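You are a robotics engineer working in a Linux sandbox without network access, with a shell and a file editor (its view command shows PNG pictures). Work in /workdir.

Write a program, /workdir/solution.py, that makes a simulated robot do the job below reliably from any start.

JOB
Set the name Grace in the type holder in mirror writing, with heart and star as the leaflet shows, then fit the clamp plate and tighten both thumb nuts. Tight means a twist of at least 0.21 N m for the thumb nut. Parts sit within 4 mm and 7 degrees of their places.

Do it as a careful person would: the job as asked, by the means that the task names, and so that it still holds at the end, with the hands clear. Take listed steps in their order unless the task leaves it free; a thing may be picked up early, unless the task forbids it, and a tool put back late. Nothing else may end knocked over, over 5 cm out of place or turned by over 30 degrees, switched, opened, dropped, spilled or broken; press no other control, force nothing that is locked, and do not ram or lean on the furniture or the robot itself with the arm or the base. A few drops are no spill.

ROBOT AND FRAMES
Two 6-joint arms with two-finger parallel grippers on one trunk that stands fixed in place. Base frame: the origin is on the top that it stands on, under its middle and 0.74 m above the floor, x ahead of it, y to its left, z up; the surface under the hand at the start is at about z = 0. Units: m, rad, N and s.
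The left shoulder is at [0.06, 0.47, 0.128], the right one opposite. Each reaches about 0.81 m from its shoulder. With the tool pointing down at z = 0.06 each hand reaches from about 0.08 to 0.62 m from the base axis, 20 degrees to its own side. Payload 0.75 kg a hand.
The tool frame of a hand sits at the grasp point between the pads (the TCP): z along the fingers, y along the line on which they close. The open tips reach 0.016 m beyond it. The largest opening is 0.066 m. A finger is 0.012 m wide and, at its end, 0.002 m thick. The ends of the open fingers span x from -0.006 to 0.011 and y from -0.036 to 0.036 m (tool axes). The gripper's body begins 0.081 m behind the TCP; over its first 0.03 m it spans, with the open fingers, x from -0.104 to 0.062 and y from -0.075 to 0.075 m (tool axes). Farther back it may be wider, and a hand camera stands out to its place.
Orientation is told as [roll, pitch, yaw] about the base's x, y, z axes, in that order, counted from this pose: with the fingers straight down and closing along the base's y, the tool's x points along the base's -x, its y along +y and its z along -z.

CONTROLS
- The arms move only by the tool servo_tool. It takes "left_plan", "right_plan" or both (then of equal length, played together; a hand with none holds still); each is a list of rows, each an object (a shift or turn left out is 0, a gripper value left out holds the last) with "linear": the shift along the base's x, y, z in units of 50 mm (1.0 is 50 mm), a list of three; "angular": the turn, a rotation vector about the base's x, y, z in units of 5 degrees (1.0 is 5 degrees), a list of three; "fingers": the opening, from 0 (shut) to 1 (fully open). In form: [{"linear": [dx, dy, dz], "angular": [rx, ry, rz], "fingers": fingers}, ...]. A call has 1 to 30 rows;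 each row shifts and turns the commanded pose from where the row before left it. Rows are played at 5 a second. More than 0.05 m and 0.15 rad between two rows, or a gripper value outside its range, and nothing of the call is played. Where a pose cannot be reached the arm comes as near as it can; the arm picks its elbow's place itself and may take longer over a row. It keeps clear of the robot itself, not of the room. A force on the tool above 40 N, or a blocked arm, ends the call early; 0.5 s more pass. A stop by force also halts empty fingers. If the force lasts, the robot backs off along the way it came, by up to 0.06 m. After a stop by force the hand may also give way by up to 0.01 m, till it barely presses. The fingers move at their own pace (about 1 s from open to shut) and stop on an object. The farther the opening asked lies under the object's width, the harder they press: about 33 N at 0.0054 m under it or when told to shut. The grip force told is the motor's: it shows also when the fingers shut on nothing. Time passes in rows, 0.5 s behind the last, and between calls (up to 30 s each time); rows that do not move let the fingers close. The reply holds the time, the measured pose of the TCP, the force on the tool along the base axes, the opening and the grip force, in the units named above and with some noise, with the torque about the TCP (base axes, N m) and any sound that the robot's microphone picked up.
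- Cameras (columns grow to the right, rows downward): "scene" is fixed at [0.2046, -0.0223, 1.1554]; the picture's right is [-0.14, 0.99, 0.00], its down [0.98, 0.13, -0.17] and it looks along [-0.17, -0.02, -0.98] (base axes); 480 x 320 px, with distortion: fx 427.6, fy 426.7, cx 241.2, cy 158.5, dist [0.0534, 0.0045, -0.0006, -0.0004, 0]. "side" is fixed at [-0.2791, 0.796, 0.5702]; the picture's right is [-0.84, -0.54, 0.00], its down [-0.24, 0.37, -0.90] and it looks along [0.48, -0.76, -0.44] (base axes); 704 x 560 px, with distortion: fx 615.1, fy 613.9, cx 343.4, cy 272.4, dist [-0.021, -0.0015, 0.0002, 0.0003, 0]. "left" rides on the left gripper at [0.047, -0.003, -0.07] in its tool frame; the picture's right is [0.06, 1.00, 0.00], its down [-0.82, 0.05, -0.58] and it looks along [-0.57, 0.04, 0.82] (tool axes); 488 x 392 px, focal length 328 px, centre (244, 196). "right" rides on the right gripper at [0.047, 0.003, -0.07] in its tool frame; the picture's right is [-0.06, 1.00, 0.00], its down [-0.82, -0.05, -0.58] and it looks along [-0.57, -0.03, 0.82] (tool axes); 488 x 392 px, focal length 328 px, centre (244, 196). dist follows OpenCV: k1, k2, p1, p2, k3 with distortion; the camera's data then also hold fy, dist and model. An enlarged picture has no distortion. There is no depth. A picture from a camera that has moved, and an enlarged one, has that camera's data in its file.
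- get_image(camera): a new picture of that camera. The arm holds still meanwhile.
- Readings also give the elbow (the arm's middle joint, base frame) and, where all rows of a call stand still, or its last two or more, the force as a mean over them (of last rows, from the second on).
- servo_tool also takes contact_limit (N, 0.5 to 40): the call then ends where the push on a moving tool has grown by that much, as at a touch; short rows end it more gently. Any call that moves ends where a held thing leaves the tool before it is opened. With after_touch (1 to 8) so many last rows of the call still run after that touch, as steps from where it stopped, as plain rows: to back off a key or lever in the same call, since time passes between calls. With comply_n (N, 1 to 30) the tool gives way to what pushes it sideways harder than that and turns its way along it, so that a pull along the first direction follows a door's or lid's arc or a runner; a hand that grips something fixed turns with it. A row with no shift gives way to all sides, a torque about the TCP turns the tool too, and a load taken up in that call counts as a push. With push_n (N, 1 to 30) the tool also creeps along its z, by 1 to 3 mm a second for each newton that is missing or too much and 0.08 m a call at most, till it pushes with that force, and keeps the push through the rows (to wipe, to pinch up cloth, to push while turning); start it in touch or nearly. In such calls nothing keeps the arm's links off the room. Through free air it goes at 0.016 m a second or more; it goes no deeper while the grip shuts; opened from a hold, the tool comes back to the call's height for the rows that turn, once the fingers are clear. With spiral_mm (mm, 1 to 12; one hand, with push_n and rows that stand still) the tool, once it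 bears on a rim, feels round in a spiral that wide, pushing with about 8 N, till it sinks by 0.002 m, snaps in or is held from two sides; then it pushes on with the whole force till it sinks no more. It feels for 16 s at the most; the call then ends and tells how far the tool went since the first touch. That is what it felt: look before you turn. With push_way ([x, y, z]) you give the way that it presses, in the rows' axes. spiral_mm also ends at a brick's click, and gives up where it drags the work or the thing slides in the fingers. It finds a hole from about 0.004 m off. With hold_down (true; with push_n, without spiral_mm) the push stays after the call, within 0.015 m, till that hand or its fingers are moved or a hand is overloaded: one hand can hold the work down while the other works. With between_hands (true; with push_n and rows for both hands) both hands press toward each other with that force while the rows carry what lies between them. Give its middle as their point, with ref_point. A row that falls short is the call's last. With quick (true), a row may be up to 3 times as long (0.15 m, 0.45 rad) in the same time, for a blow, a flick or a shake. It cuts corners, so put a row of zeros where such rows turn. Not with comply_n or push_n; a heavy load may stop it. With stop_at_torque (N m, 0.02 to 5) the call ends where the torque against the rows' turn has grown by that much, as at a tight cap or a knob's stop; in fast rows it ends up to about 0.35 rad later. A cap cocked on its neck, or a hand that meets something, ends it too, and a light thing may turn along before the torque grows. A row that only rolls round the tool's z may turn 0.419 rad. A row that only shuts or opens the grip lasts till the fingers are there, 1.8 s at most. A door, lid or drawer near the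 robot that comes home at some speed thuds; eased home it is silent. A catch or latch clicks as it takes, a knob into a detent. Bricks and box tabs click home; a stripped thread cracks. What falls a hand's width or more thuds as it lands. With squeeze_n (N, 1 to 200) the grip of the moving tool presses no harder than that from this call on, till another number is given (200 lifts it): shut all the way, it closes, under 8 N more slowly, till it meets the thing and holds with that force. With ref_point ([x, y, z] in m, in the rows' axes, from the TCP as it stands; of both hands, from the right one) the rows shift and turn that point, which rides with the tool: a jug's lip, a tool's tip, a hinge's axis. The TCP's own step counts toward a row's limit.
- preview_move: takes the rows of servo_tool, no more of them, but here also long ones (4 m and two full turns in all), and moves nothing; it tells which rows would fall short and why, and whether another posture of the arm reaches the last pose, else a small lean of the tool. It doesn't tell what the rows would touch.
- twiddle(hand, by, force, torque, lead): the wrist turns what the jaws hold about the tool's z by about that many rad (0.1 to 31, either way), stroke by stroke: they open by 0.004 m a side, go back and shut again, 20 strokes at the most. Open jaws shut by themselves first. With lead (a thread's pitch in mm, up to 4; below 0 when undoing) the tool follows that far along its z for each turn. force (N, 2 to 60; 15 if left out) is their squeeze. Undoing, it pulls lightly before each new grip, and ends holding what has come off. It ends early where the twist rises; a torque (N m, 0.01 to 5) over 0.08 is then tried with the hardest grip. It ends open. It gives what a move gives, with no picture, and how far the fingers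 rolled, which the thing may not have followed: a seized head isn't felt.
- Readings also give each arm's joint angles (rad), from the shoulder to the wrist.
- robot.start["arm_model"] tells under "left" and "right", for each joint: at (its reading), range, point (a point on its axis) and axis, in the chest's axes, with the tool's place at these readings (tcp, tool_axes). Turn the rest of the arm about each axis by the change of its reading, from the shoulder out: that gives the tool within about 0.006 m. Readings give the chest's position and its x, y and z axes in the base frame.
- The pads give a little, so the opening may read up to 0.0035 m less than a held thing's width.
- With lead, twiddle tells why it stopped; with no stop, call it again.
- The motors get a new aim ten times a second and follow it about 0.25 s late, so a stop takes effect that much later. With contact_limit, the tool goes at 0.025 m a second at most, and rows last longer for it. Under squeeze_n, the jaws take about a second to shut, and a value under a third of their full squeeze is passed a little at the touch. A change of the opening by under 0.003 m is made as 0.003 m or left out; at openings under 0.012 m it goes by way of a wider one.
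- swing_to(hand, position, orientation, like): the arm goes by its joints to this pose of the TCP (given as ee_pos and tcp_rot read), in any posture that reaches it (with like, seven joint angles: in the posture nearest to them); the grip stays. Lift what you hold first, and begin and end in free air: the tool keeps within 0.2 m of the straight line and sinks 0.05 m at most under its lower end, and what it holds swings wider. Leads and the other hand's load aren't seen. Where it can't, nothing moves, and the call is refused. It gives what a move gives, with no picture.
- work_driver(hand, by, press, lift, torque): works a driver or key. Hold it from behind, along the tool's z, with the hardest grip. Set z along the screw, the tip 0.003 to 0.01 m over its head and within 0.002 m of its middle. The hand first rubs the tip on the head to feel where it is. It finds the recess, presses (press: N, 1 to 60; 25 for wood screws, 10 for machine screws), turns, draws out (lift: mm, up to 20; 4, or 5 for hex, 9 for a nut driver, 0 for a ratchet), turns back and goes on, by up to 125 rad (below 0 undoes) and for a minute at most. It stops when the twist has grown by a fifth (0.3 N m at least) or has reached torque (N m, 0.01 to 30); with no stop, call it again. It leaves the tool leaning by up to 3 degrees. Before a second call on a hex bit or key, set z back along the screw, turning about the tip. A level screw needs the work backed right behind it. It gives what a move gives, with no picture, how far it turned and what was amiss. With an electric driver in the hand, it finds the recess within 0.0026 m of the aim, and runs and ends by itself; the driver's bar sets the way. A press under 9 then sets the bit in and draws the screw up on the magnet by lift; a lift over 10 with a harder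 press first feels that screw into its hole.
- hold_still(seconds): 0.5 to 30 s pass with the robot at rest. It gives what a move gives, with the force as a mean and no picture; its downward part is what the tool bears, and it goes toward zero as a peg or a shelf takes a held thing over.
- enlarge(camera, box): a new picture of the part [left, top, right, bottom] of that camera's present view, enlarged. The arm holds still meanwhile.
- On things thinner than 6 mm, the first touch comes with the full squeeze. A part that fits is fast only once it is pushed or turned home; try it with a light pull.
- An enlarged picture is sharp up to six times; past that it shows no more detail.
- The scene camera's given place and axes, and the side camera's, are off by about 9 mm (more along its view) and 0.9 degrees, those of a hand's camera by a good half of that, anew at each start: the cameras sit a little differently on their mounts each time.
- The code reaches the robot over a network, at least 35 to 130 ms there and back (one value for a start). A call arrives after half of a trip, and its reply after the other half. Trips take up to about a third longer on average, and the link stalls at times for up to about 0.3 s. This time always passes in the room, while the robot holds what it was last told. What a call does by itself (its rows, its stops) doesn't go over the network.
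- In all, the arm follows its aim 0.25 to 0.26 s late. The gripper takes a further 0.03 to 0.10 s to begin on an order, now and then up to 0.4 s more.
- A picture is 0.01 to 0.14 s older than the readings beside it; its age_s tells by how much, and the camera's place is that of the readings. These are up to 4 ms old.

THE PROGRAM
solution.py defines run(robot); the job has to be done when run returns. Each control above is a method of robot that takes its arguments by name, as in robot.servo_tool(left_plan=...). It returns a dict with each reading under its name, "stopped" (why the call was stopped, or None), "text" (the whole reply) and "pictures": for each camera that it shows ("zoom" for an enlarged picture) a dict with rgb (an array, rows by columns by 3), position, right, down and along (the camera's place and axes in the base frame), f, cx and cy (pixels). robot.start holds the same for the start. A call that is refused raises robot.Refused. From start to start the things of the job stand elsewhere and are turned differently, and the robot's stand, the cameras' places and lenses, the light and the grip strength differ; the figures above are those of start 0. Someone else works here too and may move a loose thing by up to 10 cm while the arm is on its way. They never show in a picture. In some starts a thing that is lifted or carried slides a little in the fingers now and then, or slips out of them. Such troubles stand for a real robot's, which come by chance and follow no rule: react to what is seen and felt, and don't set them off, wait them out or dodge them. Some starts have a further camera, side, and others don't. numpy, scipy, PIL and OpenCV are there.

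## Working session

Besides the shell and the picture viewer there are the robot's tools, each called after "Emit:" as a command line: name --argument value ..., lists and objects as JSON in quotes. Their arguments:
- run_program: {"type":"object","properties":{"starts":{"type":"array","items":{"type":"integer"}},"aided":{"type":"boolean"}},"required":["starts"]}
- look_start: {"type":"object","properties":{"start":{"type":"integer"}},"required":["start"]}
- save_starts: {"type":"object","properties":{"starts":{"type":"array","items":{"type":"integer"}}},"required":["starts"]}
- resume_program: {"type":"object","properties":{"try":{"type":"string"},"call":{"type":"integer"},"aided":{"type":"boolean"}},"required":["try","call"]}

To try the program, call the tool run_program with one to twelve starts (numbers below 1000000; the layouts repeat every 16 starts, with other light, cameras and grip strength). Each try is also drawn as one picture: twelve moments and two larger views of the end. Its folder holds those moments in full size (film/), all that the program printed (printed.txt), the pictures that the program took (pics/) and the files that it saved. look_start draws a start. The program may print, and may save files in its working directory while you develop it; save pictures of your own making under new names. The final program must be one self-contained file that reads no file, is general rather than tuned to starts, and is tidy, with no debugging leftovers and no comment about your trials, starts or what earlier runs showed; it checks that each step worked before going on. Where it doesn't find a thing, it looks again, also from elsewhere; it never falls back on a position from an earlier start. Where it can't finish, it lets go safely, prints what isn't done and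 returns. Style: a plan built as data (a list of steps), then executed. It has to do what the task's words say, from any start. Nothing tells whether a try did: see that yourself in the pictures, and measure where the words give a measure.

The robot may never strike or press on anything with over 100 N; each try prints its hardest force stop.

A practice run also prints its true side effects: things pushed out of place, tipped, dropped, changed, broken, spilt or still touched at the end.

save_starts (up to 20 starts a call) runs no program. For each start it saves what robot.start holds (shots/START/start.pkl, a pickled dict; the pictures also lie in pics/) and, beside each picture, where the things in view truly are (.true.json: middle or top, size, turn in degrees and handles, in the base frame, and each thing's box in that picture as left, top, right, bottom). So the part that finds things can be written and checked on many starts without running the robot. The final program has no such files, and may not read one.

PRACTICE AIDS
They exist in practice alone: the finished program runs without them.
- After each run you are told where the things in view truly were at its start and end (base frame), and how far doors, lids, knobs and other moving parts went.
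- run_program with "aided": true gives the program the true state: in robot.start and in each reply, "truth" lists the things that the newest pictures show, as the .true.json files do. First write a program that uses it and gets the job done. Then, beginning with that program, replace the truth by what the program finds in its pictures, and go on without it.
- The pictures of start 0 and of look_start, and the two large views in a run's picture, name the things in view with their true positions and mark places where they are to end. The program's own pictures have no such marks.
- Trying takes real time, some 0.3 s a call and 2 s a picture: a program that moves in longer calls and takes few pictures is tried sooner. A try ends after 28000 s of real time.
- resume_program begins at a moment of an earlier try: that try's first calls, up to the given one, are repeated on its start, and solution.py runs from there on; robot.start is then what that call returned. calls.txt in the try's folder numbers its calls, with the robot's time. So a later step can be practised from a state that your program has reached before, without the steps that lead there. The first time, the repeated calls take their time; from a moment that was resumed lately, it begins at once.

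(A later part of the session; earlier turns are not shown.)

```bash
cd /workdir && cat src/60_arm.py src/50_map.py
```

```text
# ------------------------------------------------------------------ the arms

DOWN = frame(np.diag([-1.0, 1.0, -1.0]))
JOINTS = [0, 1, 3, 4, 5, 6]
FRICTION_LAG, SMALLEST_TURN = np.array([2.7, 19, 5.5, 2.2, 3.5, 2]) * 1e-3, 1.5e-3
LOCAL_ERROR = spread(1, 0.3)
FULL_OPENING = 66 * MM
FAST, SLOW = 28 * MM, 6 * MM
REACH = 0.56


class Trouble(Exception):
    """A step did not work as meant."""


class Arm:
    """An arm with its gripper and camera. Poses given to it are true ones, as far as the map knows them."""

    def __init__(self, robot, world, side):
        self.robot, self.world, self.side = robot, world, side
        model, chest = robot.start["arm_model"][side], np.array(robot.start["chest position"])
        self.zero, self.limits = np.array(model["at"])[JOINTS], np.array(model["range"])[JOINTS]
        self.pivots, self.axes = np.array(model["point"])[JOINTS] + chest, unit(np.array(model["axis"])[JOINTS])
        self.rest = frame(squared(model["tool_axes"]), model["tcp"] + chest)
        self.shoulder = self.pivots[1] * (1, 1, 0)
        offsets, reach = np.diag((np.array([2, 1.5, 1.5, 3, 2.5, 2.5]) * DEG) ** 2), self.chain(self.zero)[1][:3]
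        world.enter((side, "joints"), np.linalg.inv(np.linalg.inv(offsets) + reach.T @ reach / (5 * MM) ** 2))
        world.enter((side, "tool"), spread(3, 0.3))
        world.enter((side, "local"), LOCAL_ERROR)
        self.note(robot.start)
        self.command = self.reading
        self.told_mount = invert(self.reading) @ View(robot.start["pictures"][side]).told
        self.mount = self.told_mount
        self.load, self.hold = None, np.eye(4)

    def chain(self, angles):
        """The tool's pose at these joint angles, and its Jacobian."""
        turns = Rotation.from_rotvec(self.axes * (angles - self.zero)[:, None]).as_matrix()
        pose, axes, pivots = np.eye(4), [], []
        for turn, axis, pivot in zip(turns, self.axes, self.pivots):
            axes.append(pose[:3, :3] @ axis)
            pivots.append(apply(pose, pivot))
            pose = pose @ frame(turn, pivot - turn @ pivot)
        pose = pose @ self.rest
        return pose, np.c_[np.cross(axes, pose[:3, 3] - pivots), axes].T

    def lever(self, pose, jacobian):
        return {"joints": jacobian, "tool": np.kron(np.eye(2), pose[:3, :3]), "local": np.eye(6)}

    def solve(self, pose, angles, true=True):
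        """The joint readings, near the given ones, at which the tool has this true (or read) pose."""
        for _ in range(30):
            reading, jacobian = self.chain(angles)
            miss = gap(moved(reading, true * self.world.error_of(self.side, self.lever(reading, jacobian))), pose)
            step = np.linalg.solve(jacobian.T @ jacobian + 1e-6 * np.eye(6), jacobian.T @ miss)
            angles = angles + step * 0.3 / max(0.3, abs(step).max())
            if abs(step).max() < 1e-4:
                break
        return angles

    def note(self, reply):
        turn = Rotation.from_euler("xyz", reply[self.side + "_tcp_rot"]).as_matrix()
        self.reading = frame(turn, reply[self.side + "_ee_pos"]) @ DOWN
        self.angles = self.solve(self.reading, np.array(reply[self.side + "_joint angles"])[JOINTS], true=False)
        self.opening, self.force = reply[self.side + "_gripper_width"], np.array(reply[self.side + "_ft_force"])
        self.torque = -self.reading[:3, 2] @ reply[self.side + "_ft_torque"]

    @property
    def pose(self):
        return moved(self.reading, self.world.error_of(self.side, self.lever(*self.chain(self.angles))))

    def doubt(self, name, pose):
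        """How far off a thing would seem to be, as a standard deviation, with the tool at this pose."""
        reading, jacobian = self.chain(self.solve(pose, self.angles))
        sight = Sight(None, self.side, reading, self.lever(reading, jacobian), self.mount)
        return math.sqrt(np.diag(self.world.expect(name, sight)[1])[:3].max())

    def polar(self, pose):
        """Radius, bearing and height about the shoulder's axis, and the tool's turn relative to that bearing."""
        x, y, z = pose[:3, 3] - self.shoulder
        bearing = math.atan2(y, x)
        return np.r_[math.hypot(x, y), bearing, z, untwist(spin(Z, -bearing) @ pose @ DOWN)[3:]]

    def from_polar(self, polar):
        return level(self.shoulder, polar[1]) @ twist(np.r_[polar[0], 0, polar[2:]]) @ DOWN

    def path(self, poses, pace):
        """The pose for each row of a move through these poses, sweeping round the shoulder."""
        path = [self.pose]
        for pose in poses:
            start, end = self.polar(path[-1]), self.polar(pose)
            turn = np.linalg.norm(end[3:] - start[3:] + Z * (end[1] - start[1]))
            count = max(1, math.ceil(np.linalg.norm(gap(path[-1], pose)[:3]) / pace), math.ceil(turn / 0.12))
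            path += [self.from_polar(polar) for polar in np.linspace(start, end, count + 1)[1:]]
        return path[1:]

    def reaches(self, *poses):
        """Whether the arm can go through these poses with something to spare."""
        if self.polar(poses[-1] @ shift(z=-0.1))[0] > REACH:
            return False
        angles, readings = self.angles, []
        for pose in self.path(poses, 80 * MM):
            angles = self.solve(pose, angles)
            readings.append(self.chain(angles)[0])
        readings = [self.command] + readings[::-math.ceil(len(readings) / 30)][::-1]
        rows = [row_of(gap(*pair)) for pair in zip(readings, readings[1:])]
        try:
            return "every row is in reach" in self.robot.preview_move(**{self.side + "_plan": rows})["text"]
        except self.robot.Refused:
            return False

    def move(self, *poses, pace=FAST, opening=None, touching=False, **options):
        """Go through the poses. Each joint is led by its lag, given time to arrive and then left slack.
        Raises Trouble if the robot ends the move early."""
        before, aims, commands, heading = self.reading, [self.angles], [], np.zeros(6)
        for pose in self.path(poses, pace):
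            aims.append(self.solve(pose, aims[-1]))
            change = np.clip((aims[-1] - aims[-2]) / SMALLEST_TURN, -1, 1)
            heading = np.where(change * heading > 0, np.clip(heading + change, -1, 1), change)
            commands.append(aims[-1] + FRICTION_LAG * heading)
        commands += [commands[-1]] * (2 if pace > SLOW else 1) + [aims[-1]]
        rows = []
        for angles in commands:
            step = gap(self.command, self.chain(angles)[0])
            parts = math.ceil(max(np.linalg.norm(step[:3]) / 0.048, np.linalg.norm(step[3:]) / 0.148, 1))
            rows += [row_of(step / parts, opening)] * parts
            self.command = moved(self.command, step)
        stopped = self.play(rows, **options)
        miss = gap(self.command, self.reading)
        if stopped or not touching:
            astray = stopped or np.linalg.norm(miss[:3]) > 4 * MM or np.linalg.norm(miss[3:]) > 0.7 * DEG
            self.command = moved(self.command, miss * (1 if astray else 0.5))
        way = gap(before, self.reading)
        kept = math.exp(-np.linalg.norm(way[:3]) / 0.4 - np.linalg.norm(way[3:]) / 3 - 0.05 * touching)
        self.world.fade((self.side, "local"), kept, LOCAL_ERROR)
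        if stopped:
            raise Trouble(f"the {self.side} arm was stopped: {stopped}")

    def play(self, rows, **options):
        for first in range(0, len(rows), 30):
            reply = self.robot.servo_tool(**{self.side + "_plan": rows[first:first + 30]}, **options)
            self.note(reply)
            if reply["stopped"]:
                return reply["stopped"]
        return None

    def grip(self, opening, **options):
        self.play([row_of(np.zeros(6), opening)], **options)

    def roll(self, angle):
        """Turn the wrist alone, about the tool's z."""
        step = np.r_[0, 0, 0, self.command[:3, 2] * angle]
        self.command = moved(self.command, step)
        stopped = self.play([row_of(step)])
        if stopped:
            self.command = self.reading
            raise Trouble(f"the {self.side} wrist was stopped: {stopped}")

    def twiddle(self, **options):
        """Turn what the fingers hold, stroke by stroke. Tells why that ended early, if it did."""
        reply = self.robot.twiddle(hand=self.side, **options)
        self.note(reply)
        self.command, self.load, self.hold = self.reading, None, np.eye(4)
        self.world.fade((self.side, "local"), 0.5, LOCAL_ERROR)
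        return reply["stopped"]

    def look(self):
        view = View(self.robot.get_image(camera=self.side)["pictures"][self.side])
        self.reading = view.told @ invert(self.told_mount)
        self.angles = self.solve(self.reading, self.angles, true=False)
        for body in finger_bodies(self.opening):
            view.blank(apply(invert(self.mount), body))
        return Sight(view, self.side, self.reading, self.lever(*self.chain(self.angles)), self.mount)

    def calibrate(self):
        """Find how the camera sits on the hand from the outline of the fingers. Tells whether that worked."""
        view, fingers = View(self.robot.get_image(camera=self.side)["pictures"][self.side]), finger_shape(self.opening)
        told = invert(self.told_mount)
        found = max((fit(fingers, view, told, spread(6, 0.35), reach=7 * MM, start=shift(x * MM, y * MM) @ told)
                     for x in (-6, 0, 6) for y in (-6, 0, 6)), key=lambda found: found.count)
        self.mount = invert(found.pose)
        return found.share > 0.8


def row_of(step, opening=None):
    row = {"linear": (step[:3] / 0.05).tolist(), "angular": (step[3:] / (5 * DEG)).tolist()}
    return row if opening is None else {**row, "fingers": min(1.0, opening / FULL_OPENING)}


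# ------------------------------------------------------------------ the map

# A picture, who took it, where its carrier was read to be, how that reading errs, and the camera's pose on it.
Sight = namedtuple("Sight", "view sensor reading lever mount")


class Map:
    """One Kalman filter over the poses of the things and the errors of the arms and cameras that see them."""

    def __init__(self):
        self.slots, self.poses = {}, {}
        self.errors, self.covariance = np.zeros(0), np.zeros((0, 0))

    def enter(self, name, covariance):
        """Give an entry this uncertainty, untied from all the others."""
        if name not in self.slots:
            self.slots[name] = len(self.errors) + np.arange(len(covariance))
            self.errors = np.r_[self.errors, np.zeros(len(covariance))]
            self.covariance = block_diag(self.covariance, covariance)
        self.fade(name, 0, covariance)

    def fade(self, name, kept, covariance):
        slot = self.slots[name]
        self.errors[slot] *= kept
        self.covariance[slot] *= kept
        self.covariance[:, slot] *= kept
        self.covariance[np.ix_(slot, slot)] += (1 - kept ** 2) * covariance

    def loosen(self, name, covariance):
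        self.covariance[np.ix_(self.slots[name], self.slots[name])] += covariance

    def put(self, name, pose, doubt):
        self.poses[name] = pose
        self.enter(name, doubt)

    def error_of(self, sensor, lever):
        """How far the truth lies from a reading. The lever holds a matrix for each entry that it depends on."""
        return sum(matrix @ self.errors[self.slots[sensor, part]] for part, matrix in lever.items())

    def carrier(self, sight):
        return moved(sight.reading, self.error_of(sight.sensor, sight.lever))

    def camera(self, sight):
        return self.carrier(sight) @ sight.mount

    def expect(self, name, sight):
        """The thing's pose before the camera, its uncertainty, and how it depends on the entries."""
        pose, carrier = self.poses[name], self.carrier(sight)
        along = np.kron(np.eye(2), pose[:3, :3].T)
        along[:3, 3:] = pose[:3, :3].T @ np.cross(np.eye(3), carrier[:3, 3] - pose[:3, 3])
        slope = np.zeros((6, len(self.errors)))
        slope[:, self.slots[name]] = np.eye(6)
        for part, matrix in sight.lever.items():
            slope[:, self.slots[sight.sensor, part]] = -along @ matrix
        doubt = slope @ self.covariance @ slope.T + spread(0.1, 0.15)
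        return invert(carrier @ sight.mount) @ pose, doubt, slope

    def sighted(self, name, sight, pose, doubt):
        """Enter a thing anew of which a picture shows only the direction and the yaw."""
        camera = self.camera(sight)
        ray = unit(apply(invert(pose), camera[:3, 3]))
        information = block_diag((np.eye(3) - np.outer(ray, ray)) / (2.5 * MM) ** 2, np.diag([0, 0, 1 / (2.5 * DEG) ** 2]))
        self.put(name, pose, doubt + spread((200, 200, 0), (0, 0, 30)))
        self.learn(name, sight, Fit(invert(camera) @ pose, 1.0, 0, information))

    def learn(self, name, sight, found):
        """Take in a fit that was made with the expected pose and its uncertainty."""
        guess, doubt, slope = self.expect(name, sight)
        tie = self.covariance @ slope.T
        self.errors += tie @ np.linalg.solve(doubt, untwist(invert(guess) @ found.pose))
        self.covariance -= tie @ np.linalg.solve(np.eye(6) + found.information @ doubt, found.information) @ tie.T
        self.covariance = (self.covariance + self.covariance.T) / 2
        for thing in self.poses:
            self.poses[thing] = self.poses[thing] @ twist(self.errors[self.slots[thing]])
            self.errors[self.slots[thing]] = 0
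```

```bash
cd /workdir && cat src/10_geometry.py src/20_shapes.py src/30_vision.py
```

```text
import math
from collections import namedtuple

import cv2
import numpy as np
from scipy.linalg import block_diag
from scipy.spatial.transform import Rotation

MM = 1e-3
DEG = math.pi / 180
X, Y, Z = np.eye(3)


# ------------------------------------------------------------------ poses (4 x 4 matrices)

def frame(turn=np.eye(3), place=(0, 0, 0)):
    pose = np.eye(4)
    pose[:3, :3], pose[:3, 3] = turn, place
    return pose


def shift(x=0.0, y=0.0, z=0.0):
    return frame(place=(x, y, z))


def spin(axis, angle):
    return frame(Rotation.from_rotvec(np.multiply(axis, angle)).as_matrix())


def level(place, yaw):
    """The pose of something that stands upright."""
    return shift(*place) @ spin(Z, yaw)


def twist(step):
    """The pose made of a shift and a rotation vector."""
    return frame(Rotation.from_rotvec(step[3:]).as_matrix(), step[:3])


def untwist(pose):
    return np.r_[pose[:3, 3], Rotation.from_matrix(pose[:3, :3]).as_rotvec()]


def invert(pose):
    return frame(pose[:3, :3].T, -pose[:3, :3].T @ pose[:3, 3])


def apply(pose, points):
    return np.asarray(points) @ pose[:3, :3].T + pose[:3, 3]


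def gap(start, end):
    """Shift and rotation vector from one pose to another, along the outer axes."""
    return np.r_[end[:3, 3] - start[:3, 3], Rotation.from_matrix(end[:3, :3] @ start[:3, :3].T).as_rotvec()]


def moved(pose, step):
    """The pose after a shift and a turn along the outer axes."""
    return frame(Rotation.from_rotvec(step[3:]).as_matrix() @ pose[:3, :3], pose[:3, 3] + step[:3])


def squared(axes):
    """The rotation matrix nearest to these three axes."""
    u, _, v = np.linalg.svd(np.transpose(axes))
    return u @ v


def yaw_of(pose):
    return math.atan2(pose[1, 0], pose[0, 0])


def tilt_of(pose):
    return math.acos(np.clip(pose[2, 2], -1, 1))


def unit(vectors):
    return vectors / (np.linalg.norm(vectors, axis=-1, keepdims=True) + 1e-12)


def spread(xyz, rpy):
    """The covariance of a pose, from standard deviations in millimetres and degrees."""
    return np.diag(np.r_[np.multiply(xyz, MM) * np.ones(3), np.multiply(rpy, DEG) * np.ones(3)] ** 2)


# ------------------------------------------------------------------ edge models

# An edge is a row of sample points. Each holds its place, the normals of the two faces that meet there, the mix
# of colours that rises across it toward the second normal (zero: any change), and whether it shows only as outline.
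ANY, DARK, BRIGHT = np.zeros(3), np.ones(3) / 1.7, -np.ones(3) / 1.7
BRASS, INLAY = np.array([0, 0, 1.0]), np.array([0.8, 0.6, 0])


def edge(start, end, first, second, tone, outline, pitch):
    count = max(1, round(math.dist(start, end) / pitch))
    places = np.linspace(start, end, 2 * count + 1)[1::2]
    return np.c_[places, np.tile(np.r_[first, second, tone, outline], (count, 1))]


def sides_of(polygon):
    """Ends and outward normal of each side of a counter-clockwise polygon."""
    for a, b in zip(polygon, np.roll(polygon, -1, axis=0)):
        yield a, b, unit(np.array([b[1] - a[1], a[0] - b[0], 0]))


def rim(polygon, z, tone, pitch, outline=False, face=Z):
    return np.vstack([edge((*a, z), (*b, z), face, out, tone, outline, pitch) for a, b, out in sides_of(polygon)])


def uprights(polygon, low, high, tone, pitch):
    sides = list(sides_of(polygon))
    return np.vstack([edge((*a, low), (*a, high), before[2], out, tone, True, pitch)
                      for before, (a, _, out) in zip(np.roll(np.array(sides, object), 1, axis=0), sides)])


def prism(polygon, low, high, tone, pitch):
    """The outline of an upright prism."""
    return np.vstack([rim(polygon, high, tone, pitch, True), rim(polygon, low, tone, pitch, True, -Z),
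                      uprights(polygon, low, high, tone, pitch)])


def oblong(length, width):
    return np.array([(-1, -1), (1, -1), (1, 1), (-1, 1)]) * (length / 2, width / 2)


def ring(radius, x=0.0, corners=24):
    angles = np.arange(corners) * 2 * math.pi / corners
    return np.c_[x + radius * np.cos(angles), radius * np.sin(angles)]


def block(length, width, low, high, x=0.0, y=0.0):
    return np.array([(x - length / 2, y - width / 2, low), (x + length / 2, y + width / 2, high)])


def walls(outer, inner, low, high):
    """Four blocks round an oblong opening."""
    end, side = (outer[0] - inner[0]) / 2, (outer[1] - inner[1]) / 2
    return ([block(end, outer[1], low, high, x=s * (inner[0] + end) / 2) for s in (-1, 1)]
            + [block(outer[0], side, low, high, y=s * (inner[1] + side) / 2) for s in (-1, 1)])


def screened(points, eye, blocks):
    """Which points lie behind one of the blocks, seen from the eye."""
    if not len(blocks):
        return np.zeros(len(points), bool)
    ray = eye - points
    ray = np.where(abs(ray) < 1e-9, 1e-9, ray)[:, None]
    low, high = (blocks[:, 0] + 0.15 * MM - points[:, None]) / ray, (blocks[:, 1] - 0.15 * MM - points[:, None]) / ray
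    enter, leave = np.minimum(low, high).max(2), np.maximum(low, high).min(2)
    return ((enter < leave) & (leave > 0) & (enter < 1)).any(1)


class Shape:
    """A thing's edges and solid blocks in its own frame; `top` is the level at which it is searched for."""

    def __init__(self, edges, blocks=(), top=0.0, grain=MM):
        table = np.vstack(edges)
        self.points, self.first, self.second, self.tone = (table[:, i:i + 3] for i in (0, 3, 6, 9))
        self.outline = table[:, 12] > 0
        self.ways = unit(np.cross(self.first, self.second))
        self.blocks, self.top, self.grain = np.array(blocks), top, grain
        self.radius = np.linalg.norm(self.points[:, :2], axis=1).max()

    def visible(self, eye):
        """The indices of the edge points that show from the eye."""
        ray = eye - self.points
        one, two = (self.first * ray).sum(1) > 0, (self.second * ray).sum(1) > 0
        index = np.flatnonzero(np.where(self.outline, one != two, one | two))
        return index[~screened(self.points[index], eye, self.blocks)]


# ------------------------------------------------------------------ pictures

Fit = namedtuple("Fit", "pose share count information")


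class View:
    """One picture as a pinhole camera. Poses given to it are in that camera's frame."""

    def __init__(self, shot):
        self.rgb, self.focal = shot["rgb"], shot["f"]
        self.centre = np.array([shot["cx"], shot["cy"]]) - 0.5
        if "dist" in shot:
            lens = [np.array([[shot["f"], 0, self.centre[0]], [0, f, self.centre[1]], [0, 0, 1]])
                    for f in (shot["fy"], shot["f"])]
            self.rgb = cv2.undistort(self.rgb, lens[0], np.array(shot["dist"], float), None, lens[1])
        self.told = frame(squared([shot["right"], shot["down"], shot["along"]]), shot["position"])
        self.image = cv2.GaussianBlur(self.rgb.astype(np.float32), (0, 0), 0.8)
        self.clear = np.zeros(self.rgb.shape[:2], np.uint8)
        self.clear[3:-3, 3:-3] = 1

    def project(self, points):
        return points[..., :2] / np.maximum(points[..., 2:], 5 * MM) * self.focal + self.centre

    def blank(self, points):
        """Leave out the part of the picture that a convex body covers."""
        hull = cv2.convexHull(np.clip(self.project(points), -2e4, 2e4).astype(np.int32))
        cv2.fillConvexPoly(self.clear, hull, 0)
        cv2.polylines(self.clear, [hull], True, 0, 7)

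    def sample(self, pixels, layer=None):
        pixels = np.clip(pixels, -9, 9999).astype(np.float32)
        return cv2.remap(self.image if layer is None else layer, pixels[..., 0], pixels[..., 1], cv2.INTER_LINEAR)

    def shows(self, pixels):
        cells = np.clip(np.round(pixels), 0, np.array(self.clear.shape[::-1]) - 1).astype(int)
        return self.clear[cells[..., 1], cells[..., 0]] > 0

    def trace(self, shape, pose, screens=()):
        """Index, pixel and outward normal of each edge point of the shape that this picture should show."""
        eye = invert(pose)[:3, 3]
        index = shape.visible(eye)
        points = apply(pose, shape.points[index])
        keep = self.shows(self.project(points))
        for other, place in screens:
            keep &= ~screened(apply(invert(place), points), invert(place)[:3, 3], other.blocks)
        index, points = index[keep], points[keep]
        across = np.cross(shape.points[index] - eye, shape.ways[index])
        across *= np.sign((across * shape.second[index]).sum(1))[:, None]
        return index, self.project(points), unit((across @ pose[:3, :3].T)[:, :2])

    def edges_near(self, pixels, normals, tones, reach):
        """How far along each normal the clearest edge lies, and its strength."""
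        steps = np.arange(-reach - 1, reach + 1.1, 0.5)
        line = pixels[:, None] + normals[:, None] * steps[:, None]
        aside = normals[:, None, ::-1] * (1.5, -1.5)
        colours = sum(self.sample(line + k * aside) for k in (-1, 0, 1)) / 3
        rise = colours[:, 2:] - colours[:, :-2]
        strength = np.where(tones.any(1)[:, None], np.einsum("ijk,ik->ij", rise, tones), np.linalg.norm(rise, axis=2))
        strength = strength / (colours.mean((1, 2))[:, None] + 40) * self.shows(line[:, 1:-1])
        before, peak, after = strength[:, :-2], strength[:, 1:-1], strength[:, 2:]
        merit = np.sqrt(np.maximum(peak, 0)) * (peak >= before) * (peak >= after)
        best = np.arange(len(pixels)), (merit * np.exp(-0.5 * (steps[2:-2] / reach) ** 2)).argmax(1)
        bend = np.minimum(before[best] - 2 * peak[best] + after[best], -1e-9)
        return steps[2:-2][best[1]] + np.clip((before[best] - after[best]) / bend / 4, -0.5, 0.5), merit[best] ** 2

    def flatten(self, plane, size, grain):
        """The picture as it lies on the xy plane of a frame, and where it is clear."""
        corner = plane @ shift(*(1 - np.array(size)) / 2 * grain)
        rays = np.c_[corner[:3, :2] * grain, corner[:3, 3]]
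        onto = np.r_[self.focal * rays[:2] + np.outer(self.centre, rays[2]), rays[2:]]
        ahead = np.add.outer(rays[2, 1] * np.arange(size[1]), rays[2, 0] * np.arange(size[0])) > -rays[2, 2]
        blur = 0.4 * grain * self.focal / np.linalg.norm(plane[:3, 3])
        image = cv2.GaussianBlur(self.image, (0, 0), blur) if blur > 0.7 else self.image
        return (cv2.warpPerspective(image, onto, size, flags=cv2.WARP_INVERSE_MAP | cv2.INTER_LINEAR),
                (cv2.warpPerspective(self.clear, onto, size, flags=cv2.WARP_INVERSE_MAP) > 0) & ahead)


FAINTEST_EDGE = 0.018


def fit(shape, view, guess, doubt, screens=(), reach=1.5 * MM, start=None):
    """Lay the shape's edges on those of the picture. `doubt` is the guess's covariance along the shape's own axes;
    `screens` are (shape, pose) pairs of things that may stand in front; `reach` is how far off the start may be."""
    pose, firmness = guess if start is None else start, np.linalg.inv(doubt)
    for stage in (1, 0.6, 0.35, 0.2, 0.1, 0):
        index, pixels, normals = view.trace(shape, pose, screens)
        if len(index) < 12:
            return Fit(guess, 0.0, 0, np.zeros((6, 6)))
        own = shape.points[index]
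        span = np.clip(stage * reach * view.focal / np.median(apply(pose, own)[:, 2]), 2, 30)
        offset, strength = view.edges_near(pixels, normals, shape.tone[index], round(span))
        lines = (normals * (pixels - view.centre)).sum(1) + offset
        weight = (strength > FAINTEST_EDGE) * np.minimum(strength / (4 * FAINTEST_EDGE), 1)
        for narrowing in (1, 0.6, 0.4, 0.3):
            points = apply(pose, own)
            along = (normals * points[:, :2]).sum(1) * view.focal / points[:, 2]
            slope = np.c_[normals * view.focal, -along] / points[:, 2:] @ pose[:3, :3]
            slope, miss = np.c_[slope, np.cross(own, slope)], lines - along
            trust = weight / (1 + (miss / (narrowing * span)) ** 2) ** 2 * min(1, 100 / len(own)) / (span / 2) ** 2
            information = slope.T * trust @ slope
            pull = slope.T @ (trust * miss) - firmness @ untwist(invert(guess) @ pose)
            pose = pose @ twist(np.linalg.solve(information + firmness, pull))
    count = int(((abs(miss) < 1) & (weight > 0)).sum())
    return Fit(pose, count / len(index), count, information)


def edge_maps(colours, clear):
    """Direction of the edges in a flattened picture: as rise of brightness, and doubled for edges of any kind."""
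    gx, gy = (cv2.Sobel(np.log(colours + 20), cv2.CV_32F, *order) / 8 for order in ((1, 0), (0, 1)))
    rise = np.dstack([gx.mean(2), gy.mean(2)])
    doubled = np.dstack([(gx * gx - gy * gy).mean(2), (2 * gx * gy).mean(2)])
    maps = np.dstack([rise / (np.linalg.norm(rise, axis=2, keepdims=True) + 0.04),
                      doubled / (np.linalg.norm(doubled, axis=2, keepdims=True) + 0.02 ** 2)])
    return maps * cv2.erode(clear.astype(np.uint8), np.ones((3, 3), np.uint8))[..., None]


def search(shape, view, guess, radius, variants, screens=(), keep=4):
    """The poses that match best when the variants of the guess slide over its plane by up to the radius."""
    plane = guess @ shift(z=shape.top)
    half = math.ceil(1.15 * shape.radius / shape.grain)
    slide = math.ceil(radius / shape.grain)
    maps = edge_maps(*view.flatten(plane, (2 * (half + slide) + 1,) * 2, shape.grain))
    eye, peaks = invert(plane)[:3, 3], []
    for pose in variants:
        index = shape.visible(invert(pose)[:3, 3])
        index = index[shape.points[index, 2] > shape.top - 0.3 * shape.radius]
        for other, place in screens:
            index = index[~screened(apply(invert(place) @ pose, shape.points[index]), invert(place)[:3, 3], other.blocks)]
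        onto = invert(plane) @ pose
        rays = apply(onto, shape.points[index]) - eye
        across = np.cross(rays, shape.ways[index] @ onto[:3, :3].T)
        nx, ny = unit(across[:, :2] * np.sign((across * (shape.second[index] @ onto[:3, :3].T)).sum(1))[:, None]).T
        sign = np.sign(shape.tone[index].sum(1))
        marks = np.c_[sign * nx, sign * ny, (sign == 0) * (nx * nx - ny * ny), (sign == 0) * 2 * nx * ny]
        cells = np.round((eye - rays * eye[2] / rays[:, 2:])[:, :2] / shape.grain).astype(int) + half
        inside = ((cells >= 0) & (cells <= 2 * half)).all(1)
        stencil = np.zeros((2 * half + 1, 2 * half + 1, 4), np.float32)
        np.add.at(stencil, (cells[inside, 1], cells[inside, 0]), marks[inside] / max(len(index), 1))
        scores = cv2.matchTemplate(maps, cv2.GaussianBlur(stencil, (0, 0), 0.7), cv2.TM_CCORR)
        for _ in range(2):
            _, score, _, cell = cv2.minMaxLoc(scores)
            peaks.append((score, plane @ shift(*(np.subtract(cell, slide) * shape.grain)) @ onto))
            cv2.circle(scores, cell, 4, -1, -1)
    return sorted(peaks, key=lambda peak: -peak[0])[:keep]


def variants_of(shape, guess, turn, roll, rise):
    """The guess turned about its z and its x, and moved along the line of sight, by up to these amounts."""
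    def steps(limit, step):
        count = math.ceil(limit / step - 0.5)
        return np.linspace(-limit, limit, 2 * count + 1) if count > 0 else [0.0]
    fineness = 2.2 * shape.grain / shape.radius
    top = apply(guess, shape.top * Z)
    return [shift(*(unit(top) * depth)) @ guess @ spin(Z, yaw) @ spin(X, tilt) for yaw in steps(turn, fineness)
            for tilt in steps(roll, 13 * DEG) for depth in steps(rise, 2 * fineness * np.linalg.norm(top))]


def locate(shape, view, guess, doubt, screens=()):
    """The best fit of the shape anywhere that the doubt about the guess allows."""
    sigma = np.sqrt(np.diag(doubt))
    radius, starts = 3 * np.linalg.norm(sigma[:3]) / 1.4, [guess]
    if radius > 2.5 * shape.grain:
        variants = variants_of(shape, guess, min(2.5 * sigma[5], math.pi), 2 * sigma[3], 2 * sigma[2])
        starts += [pose for _, pose in search(shape, view, guess, radius, variants, screens)]
    reach = min(radius, 2.5 * shape.grain)
    return max((fit(shape, view, guess, doubt, screens, reach, start) for start in starts), key=lambda found: found.count)
```

```bash
cd /workdir && cut -c1-220 src/40_parts.py; cat src/70_survey.py
```

```text
# ------------------------------------------------------------------ the parts

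# Each type's face seen from above, in tenths of a millimetre: the outline, then its holes.
GLYPHS = {
    "A": "-16,82 -68,-67 -70,-69 -80,-72 -80,-81 -16,-82 -13,-79 -15,-72 -31,-69 -17,-30 -15,-28 37,-28 40,-29 "
         "52,-69 34,-72 34,-82 42,-82 80,-82 80,-72 69,-69 68,-66 16,81 / 10,54 13,51 33,-10 34,-14 -10,-14 "
         "-12,-12",
    "B": "66,82 -18,82 -36,77 -46,70 -51,64 -55,52 -55,33 -46,16 -30,6 -43,3 -58,-6 -65,-21 -66,-35 -64,-51 "
         "-59,-61 -49,-72 -36,-78 -16,-82 66,-80 66,-74 65,-71 50,-68 48,66 49,69 65,72 66,75 / 13,-2 15,-8 "
         "15,-65 11,-67 -17,-67 -25,-60 -30,-50 -32,-29 -29,-17 -24,-9 -13,-2 / -10,67 -1,68 14,68 15,14 13,12 "
         "-4,12 -11,14 -16,18 -20,26 -21,43 -19,59",
    "C": "-64,75 -67,71 -67,38 -65,35 -56,35 -54,59 -39,66 -17,69 0,66 12,60 21,50 28,33 30,17 31,-10 28,-31 "
         "21,-49 8,-62 -6,-68 -29,-68 -50,-61 -55,-56 -59,-32 -61,-30 -69,-31 -69,-71 -54,-76 -35,-80 -4,-82 "
         "21,-77 41,-67 59,-48 69,-20 69,9 66,27 62,41 53,56 37,71 10,81 -25,82",
    "E": "-54,81 -54,43 -52,40 -45,40 -41,65 -38,67 9,68 12,66 12,9 -22,9 -26,25 -35,26 -36,-24 -26,-24 -23,-7 "
         "10,-6 12,-65 10,-68 -45,-67 -47,-64 -53,-36 -62,-36 -61,-80 -59,-82 61,-82 62,-78 62,-72 45,-69 "
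         "45,67 62,72 62,80 60,82",
    "G": "-57,73 -57,70 -58,36 -48,36 -45,55 -42,59 -22,68 1,69 15,65 22,60 29,53 36,37 40,18 40,-11 35,-38 "
         "25,-56 13,-65 0,-68 -14,-68 -28,-64 -28,-22 -28,-19 -12,-16 -10,-14 -11,-7 -76,-6 -76,-16 -62,-19 "
         "-62,-71 -34,-79 5,-82 29,-78 50,-67 65,-49 73,-30 75,-14 76,3 73,26 68,41 59,57 40,73 17,81 0,82 "
         "-25,81",
    "K": "82,80 11,82 11,75 13,72 28,69 30,7 -33,68 -22,73 -22,81 -70,81 -70,72 -54,70 -15,31 -7,22 -69,-68 "
         "-82,-72 -82,-81 -35,-82 11,-13 18,-4 30,-15 29,-67 9,-72 9,-82 82,-82 82,-72 65,-69 64,-65 63,68 "
         "66,69 82,72",
    "R": "73,82 -6,82 -24,77 -39,68 -47,54 -50,40 -49,22 -42,3 -24,-10 -58,-69 -73,-72 -73,-81 -29,-82 5,-17 "
         "8,-13 21,-12 24,-14 24,-67 22,-69 7,-72 6,-80 9,-82 72,-82 72,-72 57,-69 56,67 58,69 72,72 / -8,65 "
         "3,68 22,68 24,66 24,3 21,1 -2,2 -10,7 -15,13 -18,29 -18,47 -15,58",
    "heart": "55,82 33,82 29,81 10,69 0,51 -2,53 -11,69 -30,82 -55,81 -71,69 -77,63 -85,38 -76,10 -57,-14 -12,-59 "
             "0,-79 13,-57 56,-15 77,9 85,39 77,65",
    "star": "-89,20 -87,17 -40,-21 -56,-83 0,-50 55,-82 56,-79 41,-21 89,18 25,25 1,81 -2,78 -25,25",
}
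TYPE_FOOT, TYPE_BODY, TYPE_SHOULDER, TYPE_NECK, TYPE_HEIGHT = np.multiply((26, 20.8, 7, 21.2, 23), MM)
HOLDER_SIZE, HOLDER_LEVEL = (231 * MM, 48.4 * MM), 26 * MM
SLOT_SIZE, SLOT_DEPTH = (127 * MM, 27.5 * MM), 8 * MM
STUD_OFFSET, STUD_RADIUS, STUD_HEIGHT = 97.5 * MM, 3 * MM, 16 * MM
PLATE_SIZE, PLATE_WINDOW, PLATE_HEIGHT = (230.7 * MM, 43.7 * MM), (129.6 * MM, 22.7 * MM), 5 * MM
NUT_RADIUS, NUT_HUB, NUT_HEIGHT = 14 * MM, 5 * MM, 16 * MM
CASE_SIZE, CASE_FLOOR = (190 * MM, 170 * MM), 5 * MM
FINGER_TIP, FINGER_MIDDLE = 16.75 * MM, 2.9 * MM


def type_shape(glyph):
    """Origin under the foot, x along the row, y toward the top of the letter."""
    loops = [np.array([corner.split(",") for corner in loop.split()], float) * MM / 10 for loop in glyph.split("/")]
    width = np.ptp(loops[0][:, 0]) + 2.6 * MM
    foot, body = oblong(width, TYPE_FOOT), oblong(width, TYPE_BODY)
    feet = prism(foot, 0, TYPE_SHOULDER, BRASS, MM)
    edges = [rim(loop, TYPE_HEIGHT, -BRASS, MM) for loop in loops]
    edges += [rim(oblong(width - 1.2 * MM, TYPE_BODY - 1.2 * MM), TYPE_NECK, INLAY, MM),
              uprights(body, TYPE_SHOULDER, TYPE_NECK, BRASS, MM),
              feet[(feet[:, 2] < TYPE_SHOULDER) | (abs(feet[:, 1]) > TYPE_BODY / 2)]]
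    shape = Shape(edges, [block(width, TYPE_FOOT, 0, TYPE_SHOULDER), block(width, TYPE_BODY, 0, TYPE_NECK)],
                  TYPE_HEIGHT, 0.6 * MM)
    shape.width, shape.loops = width, loops
    return shape


def holder_shape():
    """Origin in the middle of the top face, x toward the handle."""
    edges = [rim(oblong(*HOLDER_SIZE), 0, ANY, 2 * MM), rim(oblong(*SLOT_SIZE)[::-1], 0, ANY, 1.5 * MM)]
    for x in (-STUD_OFFSET, STUD_OFFSET):
        edges.append(uprights(ring(STUD_RADIUS, x), MM, STUD_HEIGHT - MM, ANY, MM))
    return Shape(edges, walls(HOLDER_SIZE, SLOT_SIZE, -20 * MM, 0), 0, 1.5 * MM)


def plate_shape():
    """Origin in the middle of the lower face, x along its length."""
    sill = rim(oblong(*PLATE_WINDOW)[::-1], 0, DARK, 2 * MM, True, -Z)
    edges = [prism(oblong(*PLATE_SIZE), 0, PLATE_HEIGHT, DARK, 2 * MM), sill[abs(sill[:, 1]) < 10 * MM],
             rim(oblong(*PLATE_WINDOW)[::-1], PLATE_HEIGHT, ANY, 2 * MM)]
    edges += [rim(ring(3.7 * MM, x, 12)[::-1], PLATE_HEIGHT, ANY, 2 * MM) for x in (-STUD_OFFSET, STUD_OFFSET)]
    return Shape(edges, walls(PLATE_SIZE, PLATE_WINDOW, 0, PLATE_HEIGHT), PLATE_HEIGHT, 1.5 * MM)


def nut_shape():
    """Origin under the hub."""
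    chamfer = 0.7 * MM
    lobes, low, high = ring(1, corners=36) * np.tile([[NUT_RADIUS], [NUT_RADIUS - chamfer]], (18, 1)), NUT_HUB, NUT_HEIGHT
    edges = [rim(lobes, high - chamfer, DARK, MM, True), rim(lobes, low + chamfer, DARK, MM, True, -Z),
             uprights(ring(NUT_RADIUS - chamfer / 2), low + chamfer, high - chamfer, DARK, MM),
             rim(ring(3.3 * MM)[::-1], high, ANY, MM)]
    return Shape(edges, [block(18 * MM, 18 * MM, low, high)], high, 0.8 * MM)


def finger_shape(opening):
    """The outline of both fingers as their own camera sees it, in the tool's frame."""
    eye, edges = np.array([47, 0, -70]) * MM, []
    for side in (-1, 1):
        for start, end, outward, pitch in (((7, 0, 16.75), (-1, 0, 16.75), -side * Y, 0.5),
                                           ((-3, 0.25, 14.3), (-24.2, 6.15, -44), -side * Y, 2),
                                           ((8.5, 4.2, 12.4), (14.1, 15.9, -15), X + Z, 1.5)):
            a, b = (np.multiply(point, (MM, side * MM, MM)) + side * opening / 2 * Y for point in (start, end))
            normal = unit(np.cross(b - a, eye - a))
            facing = np.cross(normal, unit(b - a))
            edges.append(edge(a, b, facing * np.sign(facing @ (eye - a)), normal * np.sign(normal @ outward),
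                              DARK, False, pitch * MM))
    return Shape(edges)


def finger_bodies(opening):
    """Corners of the convex bodies that make up the fingers, in the tool's frame."""
    blade = [(7.9, 0, 17), (-2.1, 0, 17), (8.3, 3.8, 13.4), (-24, 6, -44), (18, 24, -34), (-24, 30, -44), (18, 6, -40)]
    root = [(x, y, z) for x in (-10, 23) for y in (5, 45) for z in (-37, -50)]
    return [np.multiply(body, (MM, side * MM, MM)) + side * opening / 2 * Y for side in (-1, 1) for body in (blade, root)]


TYPES = {name: type_shape(glyph) for name, glyph in GLYPHS.items()}
HOLDER, PLATE, NUT = holder_shape(), plate_shape(), nut_shape()


# ------------------------------------------------------------------ finding things on the table

CHART, CHART_SIZE = shift(0.2, 0, 24 * MM), (280, 420)
COARSE, FINE = 3 * MM, 0.75 * MM

# How things look from above: each area has its colour, its outline and the outline of what is left out of it.
SKETCHES = {
    "holder": [("red", oblong(70 * MM, 14 * MM) + (195 * MM, 0), None),
               ("teal", oblong(250 * MM, 68 * MM), oblong(*HOLDER_SIZE))],
    "plate": [("blue", oblong(*PLATE_SIZE), oblong(*PLATE_WINDOW)),
              ("not blue", oblong(120 * MM, 12 * MM), None),
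              ("not blue", oblong(250 * MM, 62 * MM), oblong(*PLATE_SIZE))],
    "nut": [("black", ring(12 * MM), None), ("ground", ring(25 * MM), ring(18 * MM)),
            ("not black", ring(22 * MM), ring(17 * MM))],
    "type": [("not ground", ring(9 * MM), None), ("ground", ring(31 * MM), ring(23 * MM))],
}


def enlargements(robot, camera, whole, pose):
    """Enlarged pictures that together show what the whole view, from this pose, holds of the working area."""
    size = np.array(whole.clear.shape[::-1])
    count = math.ceil(np.clip(pose[2, 3] / whole.focal / FINE, 3, 5))
    x, y = np.meshgrid(*(np.linspace(-0.47, 0.47, 24) * cells * COARSE for cells in CHART_SIZE))
    pixels = whole.project(apply(invert(pose) @ CHART, np.dstack([x, y, 0 * x]).reshape(-1, 3)))
    for tile in np.unique(pixels[whole.shows(pixels)] * count // size, axis=0):
        corners = np.clip(np.array([tile, tile + 1]) * size / count + [[-2], [2]], 0, size)
        yield View(robot.enlarge(camera=camera, box=corners.round().astype(int).ravel().tolist())["pictures"]["zoom"])


def paint(size, grain, outer, inner=None):
    """A square mask of the area between two outlines."""
    mask = np.zeros((size, size), np.uint8)
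    for outline, value in ((outer, 255), (inner, 0)):
        if outline is not None:
            cv2.fillPoly(mask, [np.round((outline / grain + (size - 1) / 2) * 16).astype(np.int32)], value, shift=4)
    return mask.astype(np.float32) / 255


def face_of(name):
    """A type's top as a small picture: the bright glyph on its dark ground, with a grey margin."""
    outline, *holes = TYPES[name].loops
    ground, glyph = (paint(192, FINE / 6, shape) for shape in (oblong(TYPES[name].width - MM, TYPE_BODY - MM), outline))
    face = 0.45 * (1 - ground) + glyph - sum(paint(192, FINE / 6, hole) for hole in holes)
    return cv2.GaussianBlur(cv2.resize(face, (32, 32), interpolation=cv2.INTER_AREA), (0, 0), 0.7)


class Chart:
    """Pictures taken from one camera pose, laid flat on the table, with a map for each kind of colour."""

    def __init__(self, views, camera):
        self.eye, size = camera[:3, 3], tuple(round(cells * COARSE / FINE) for cells in CHART_SIZE)
        self.image = np.zeros((*size[::-1], 3), np.float32)
        for view in views:
            image, clear = view.flatten(invert(camera) @ CHART, size, FINE)
            self.image[clear] = image[clear]
        logs = np.log(cv2.resize(self.image, CHART_SIZE, interpolation=cv2.INTER_AREA) + 8)
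        colours = np.dstack([logs[..., 0] - logs[..., 1], logs[..., 2] - logs[..., 1], logs.mean(2)])
        self.places = self.place_of(np.dstack(np.meshgrid(*map(np.arange, CHART_SIZE))))
        shown = colours[..., 2] > math.log(9)
        middle = colours[shown & (self.places[..., 0] < 0.35)]
        red, blue, light = np.moveaxis(colours - np.median(middle[middle[:, 2] >= np.median(middle[:, 2])], axis=0), 2, 0)
        kinds = {"table": (abs(red) < 0.06) & (blue > -0.08) & (blue < 0.045) & (light > -0.75),
                 "wood": (red > 0.09) & (red < 0.3) & (blue < -0.08) & (blue > -0.36) & (light > -0.9),
                 "red": (red > 0.45) & (blue > -0.15), "teal": (red < -0.16) & (blue < -0.9 * red),
                 "blue": (blue - red > 0.3) & (blue > 0.2) & (blue > -0.9 * red),
                 "black": (light < -0.85) & (blue > -0.03)}
        kinds["ground"] = kinds["table"] | kinds["wood"]
        kinds.update({"not " + kind: ~mask for kind, mask in kinds.items()})
        self.kinds = {kind: (mask & shown).astype(np.float32) for kind, mask in kinds.items()}

    @staticmethod
    def place_of(cells):
        flat = (np.asarray(cells) - (np.array(CHART_SIZE) - 1) / 2) * COARSE
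        return apply(CHART, np.insert(flat, 2, 0, axis=-1))

    def share(self, kind, outer, inner, yaw=0.0):
        """For each cell, how much of this area round it has this kind of colour."""
        turned = [None if outline is None else outline @ spin(Z, -yaw)[:2, :2] for outline in (outer, inner)]
        mask = paint(2 * math.ceil(abs(turned[0]).max() / COARSE) + 1, COARSE, *turned)
        return cv2.filter2D(self.kinds[kind], -1, mask / mask.sum(), borderType=cv2.BORDER_CONSTANT)

    def matches(self, sketch, yaws, least, most):
        """Cell and yaw of the best matches with a sketch."""
        scores = np.array([np.prod([self.share(*area, yaw) for area in SKETCHES[sketch]], axis=0) for yaw in yaws])
        best = scores.max(0)
        for _ in range(most):
            _, score, _, (column, row) = cv2.minMaxLoc(best)
            if score < least:
                return
            cv2.circle(best, (column, row), 8, 0, -1)
            yield np.array([column, row]), yaws[scores[:, row, column].argmax()]

    def stand(self, cell, yaw, floor, height):
        """The pose of a thing whose top, at this height over its floor, shows in this cell."""
        ray = self.place_of(cell) - self.eye
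        return level(self.eye + ray * (floor + height - self.eye[2]) / ray[2] - height * Z, yaw)

    def floor_at(self, cell):
        column, row = np.round(cell).astype(int)
        return CASE_FLOOR * (self.share("wood", ring(28 * MM), ring(18 * MM))[row, column] > 0.4)

    def holders(self):
        return [self.stand(*match, HOLDER_LEVEL, -10 * MM) for match in self.matches("holder", np.arange(180) * 2 * DEG, 0.2, 1)]

    def plates(self):
        return [self.stand(*match, 8 * MM, PLATE_HEIGHT) for match in self.matches("plate", np.arange(90) * 2 * DEG, 0.35, 1)]

    def nuts(self):
        return [self.stand(cell, 90 * DEG, self.floor_at(cell), NUT_HEIGHT - 3 * MM)
                for cell, _ in self.matches("nut", [0.0], 0.52, 2)]

    def types(self):
        """The pose of each type, told from the others by its glyph."""
        faces, bright, readings = {name: face_of(name) for name in TYPES}, self.image[..., :2].sum(2), []
        for cell, _ in self.matches("type", [0.0], 0.35, 24):
            tries = []
            for yaw in np.arange(72) * 5 * DEG:
                turn = spin(Z, yaw)[:2, :2]
                corner = (cell + 0.5) * COARSE / FINE - 0.5 - turn @ (31.5, 31.5)
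                patch = cv2.warpAffine(bright, np.c_[turn, corner], (64, 64), flags=cv2.WARP_INVERSE_MAP | cv2.INTER_LINEAR)
                for name, face in faces.items():
                    _, score, _, at = cv2.minMaxLoc(cv2.matchTemplate(patch, face, cv2.TM_CCOEFF_NORMED))
                    tries.append((score, name, yaw, cell + turn @ np.subtract(at, 16) * FINE / COARSE))
            readings.append(max(tries, key=lambda entry: entry[0]))
        self.readings = readings
        return {name: self.stand(cell, yaw, self.floor_at(cell), TYPE_HEIGHT)
                for score, name, yaw, cell in sorted(readings, key=lambda entry: entry[0]) if score > 0.7}

    def free_spot(self, shoulders):
        """The place on the bare table with most room that both arms reach well, and that room."""
        bare = cv2.medianBlur(self.kinds["table"].astype(np.uint8), 3)
        room = np.minimum(cv2.distanceTransform(bare, cv2.DIST_L2, 5) * COARSE,
                          np.linalg.norm(self.places[..., :2], axis=2) - 0.1)
        stretch = np.max([np.linalg.norm(self.places - shoulder, axis=2) for shoulder in shoulders], axis=0)
        merit = np.minimum(room, 65 * MM) - 0.1 * stretch - (stretch > REACH - 10 * MM) - (self.places[..., 0] < 0.1)
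        row, column = np.unravel_index(merit.argmax(), merit.shape)
        return self.stand((column, row), -90 * DEG, 0, 0), room[row, column]
```

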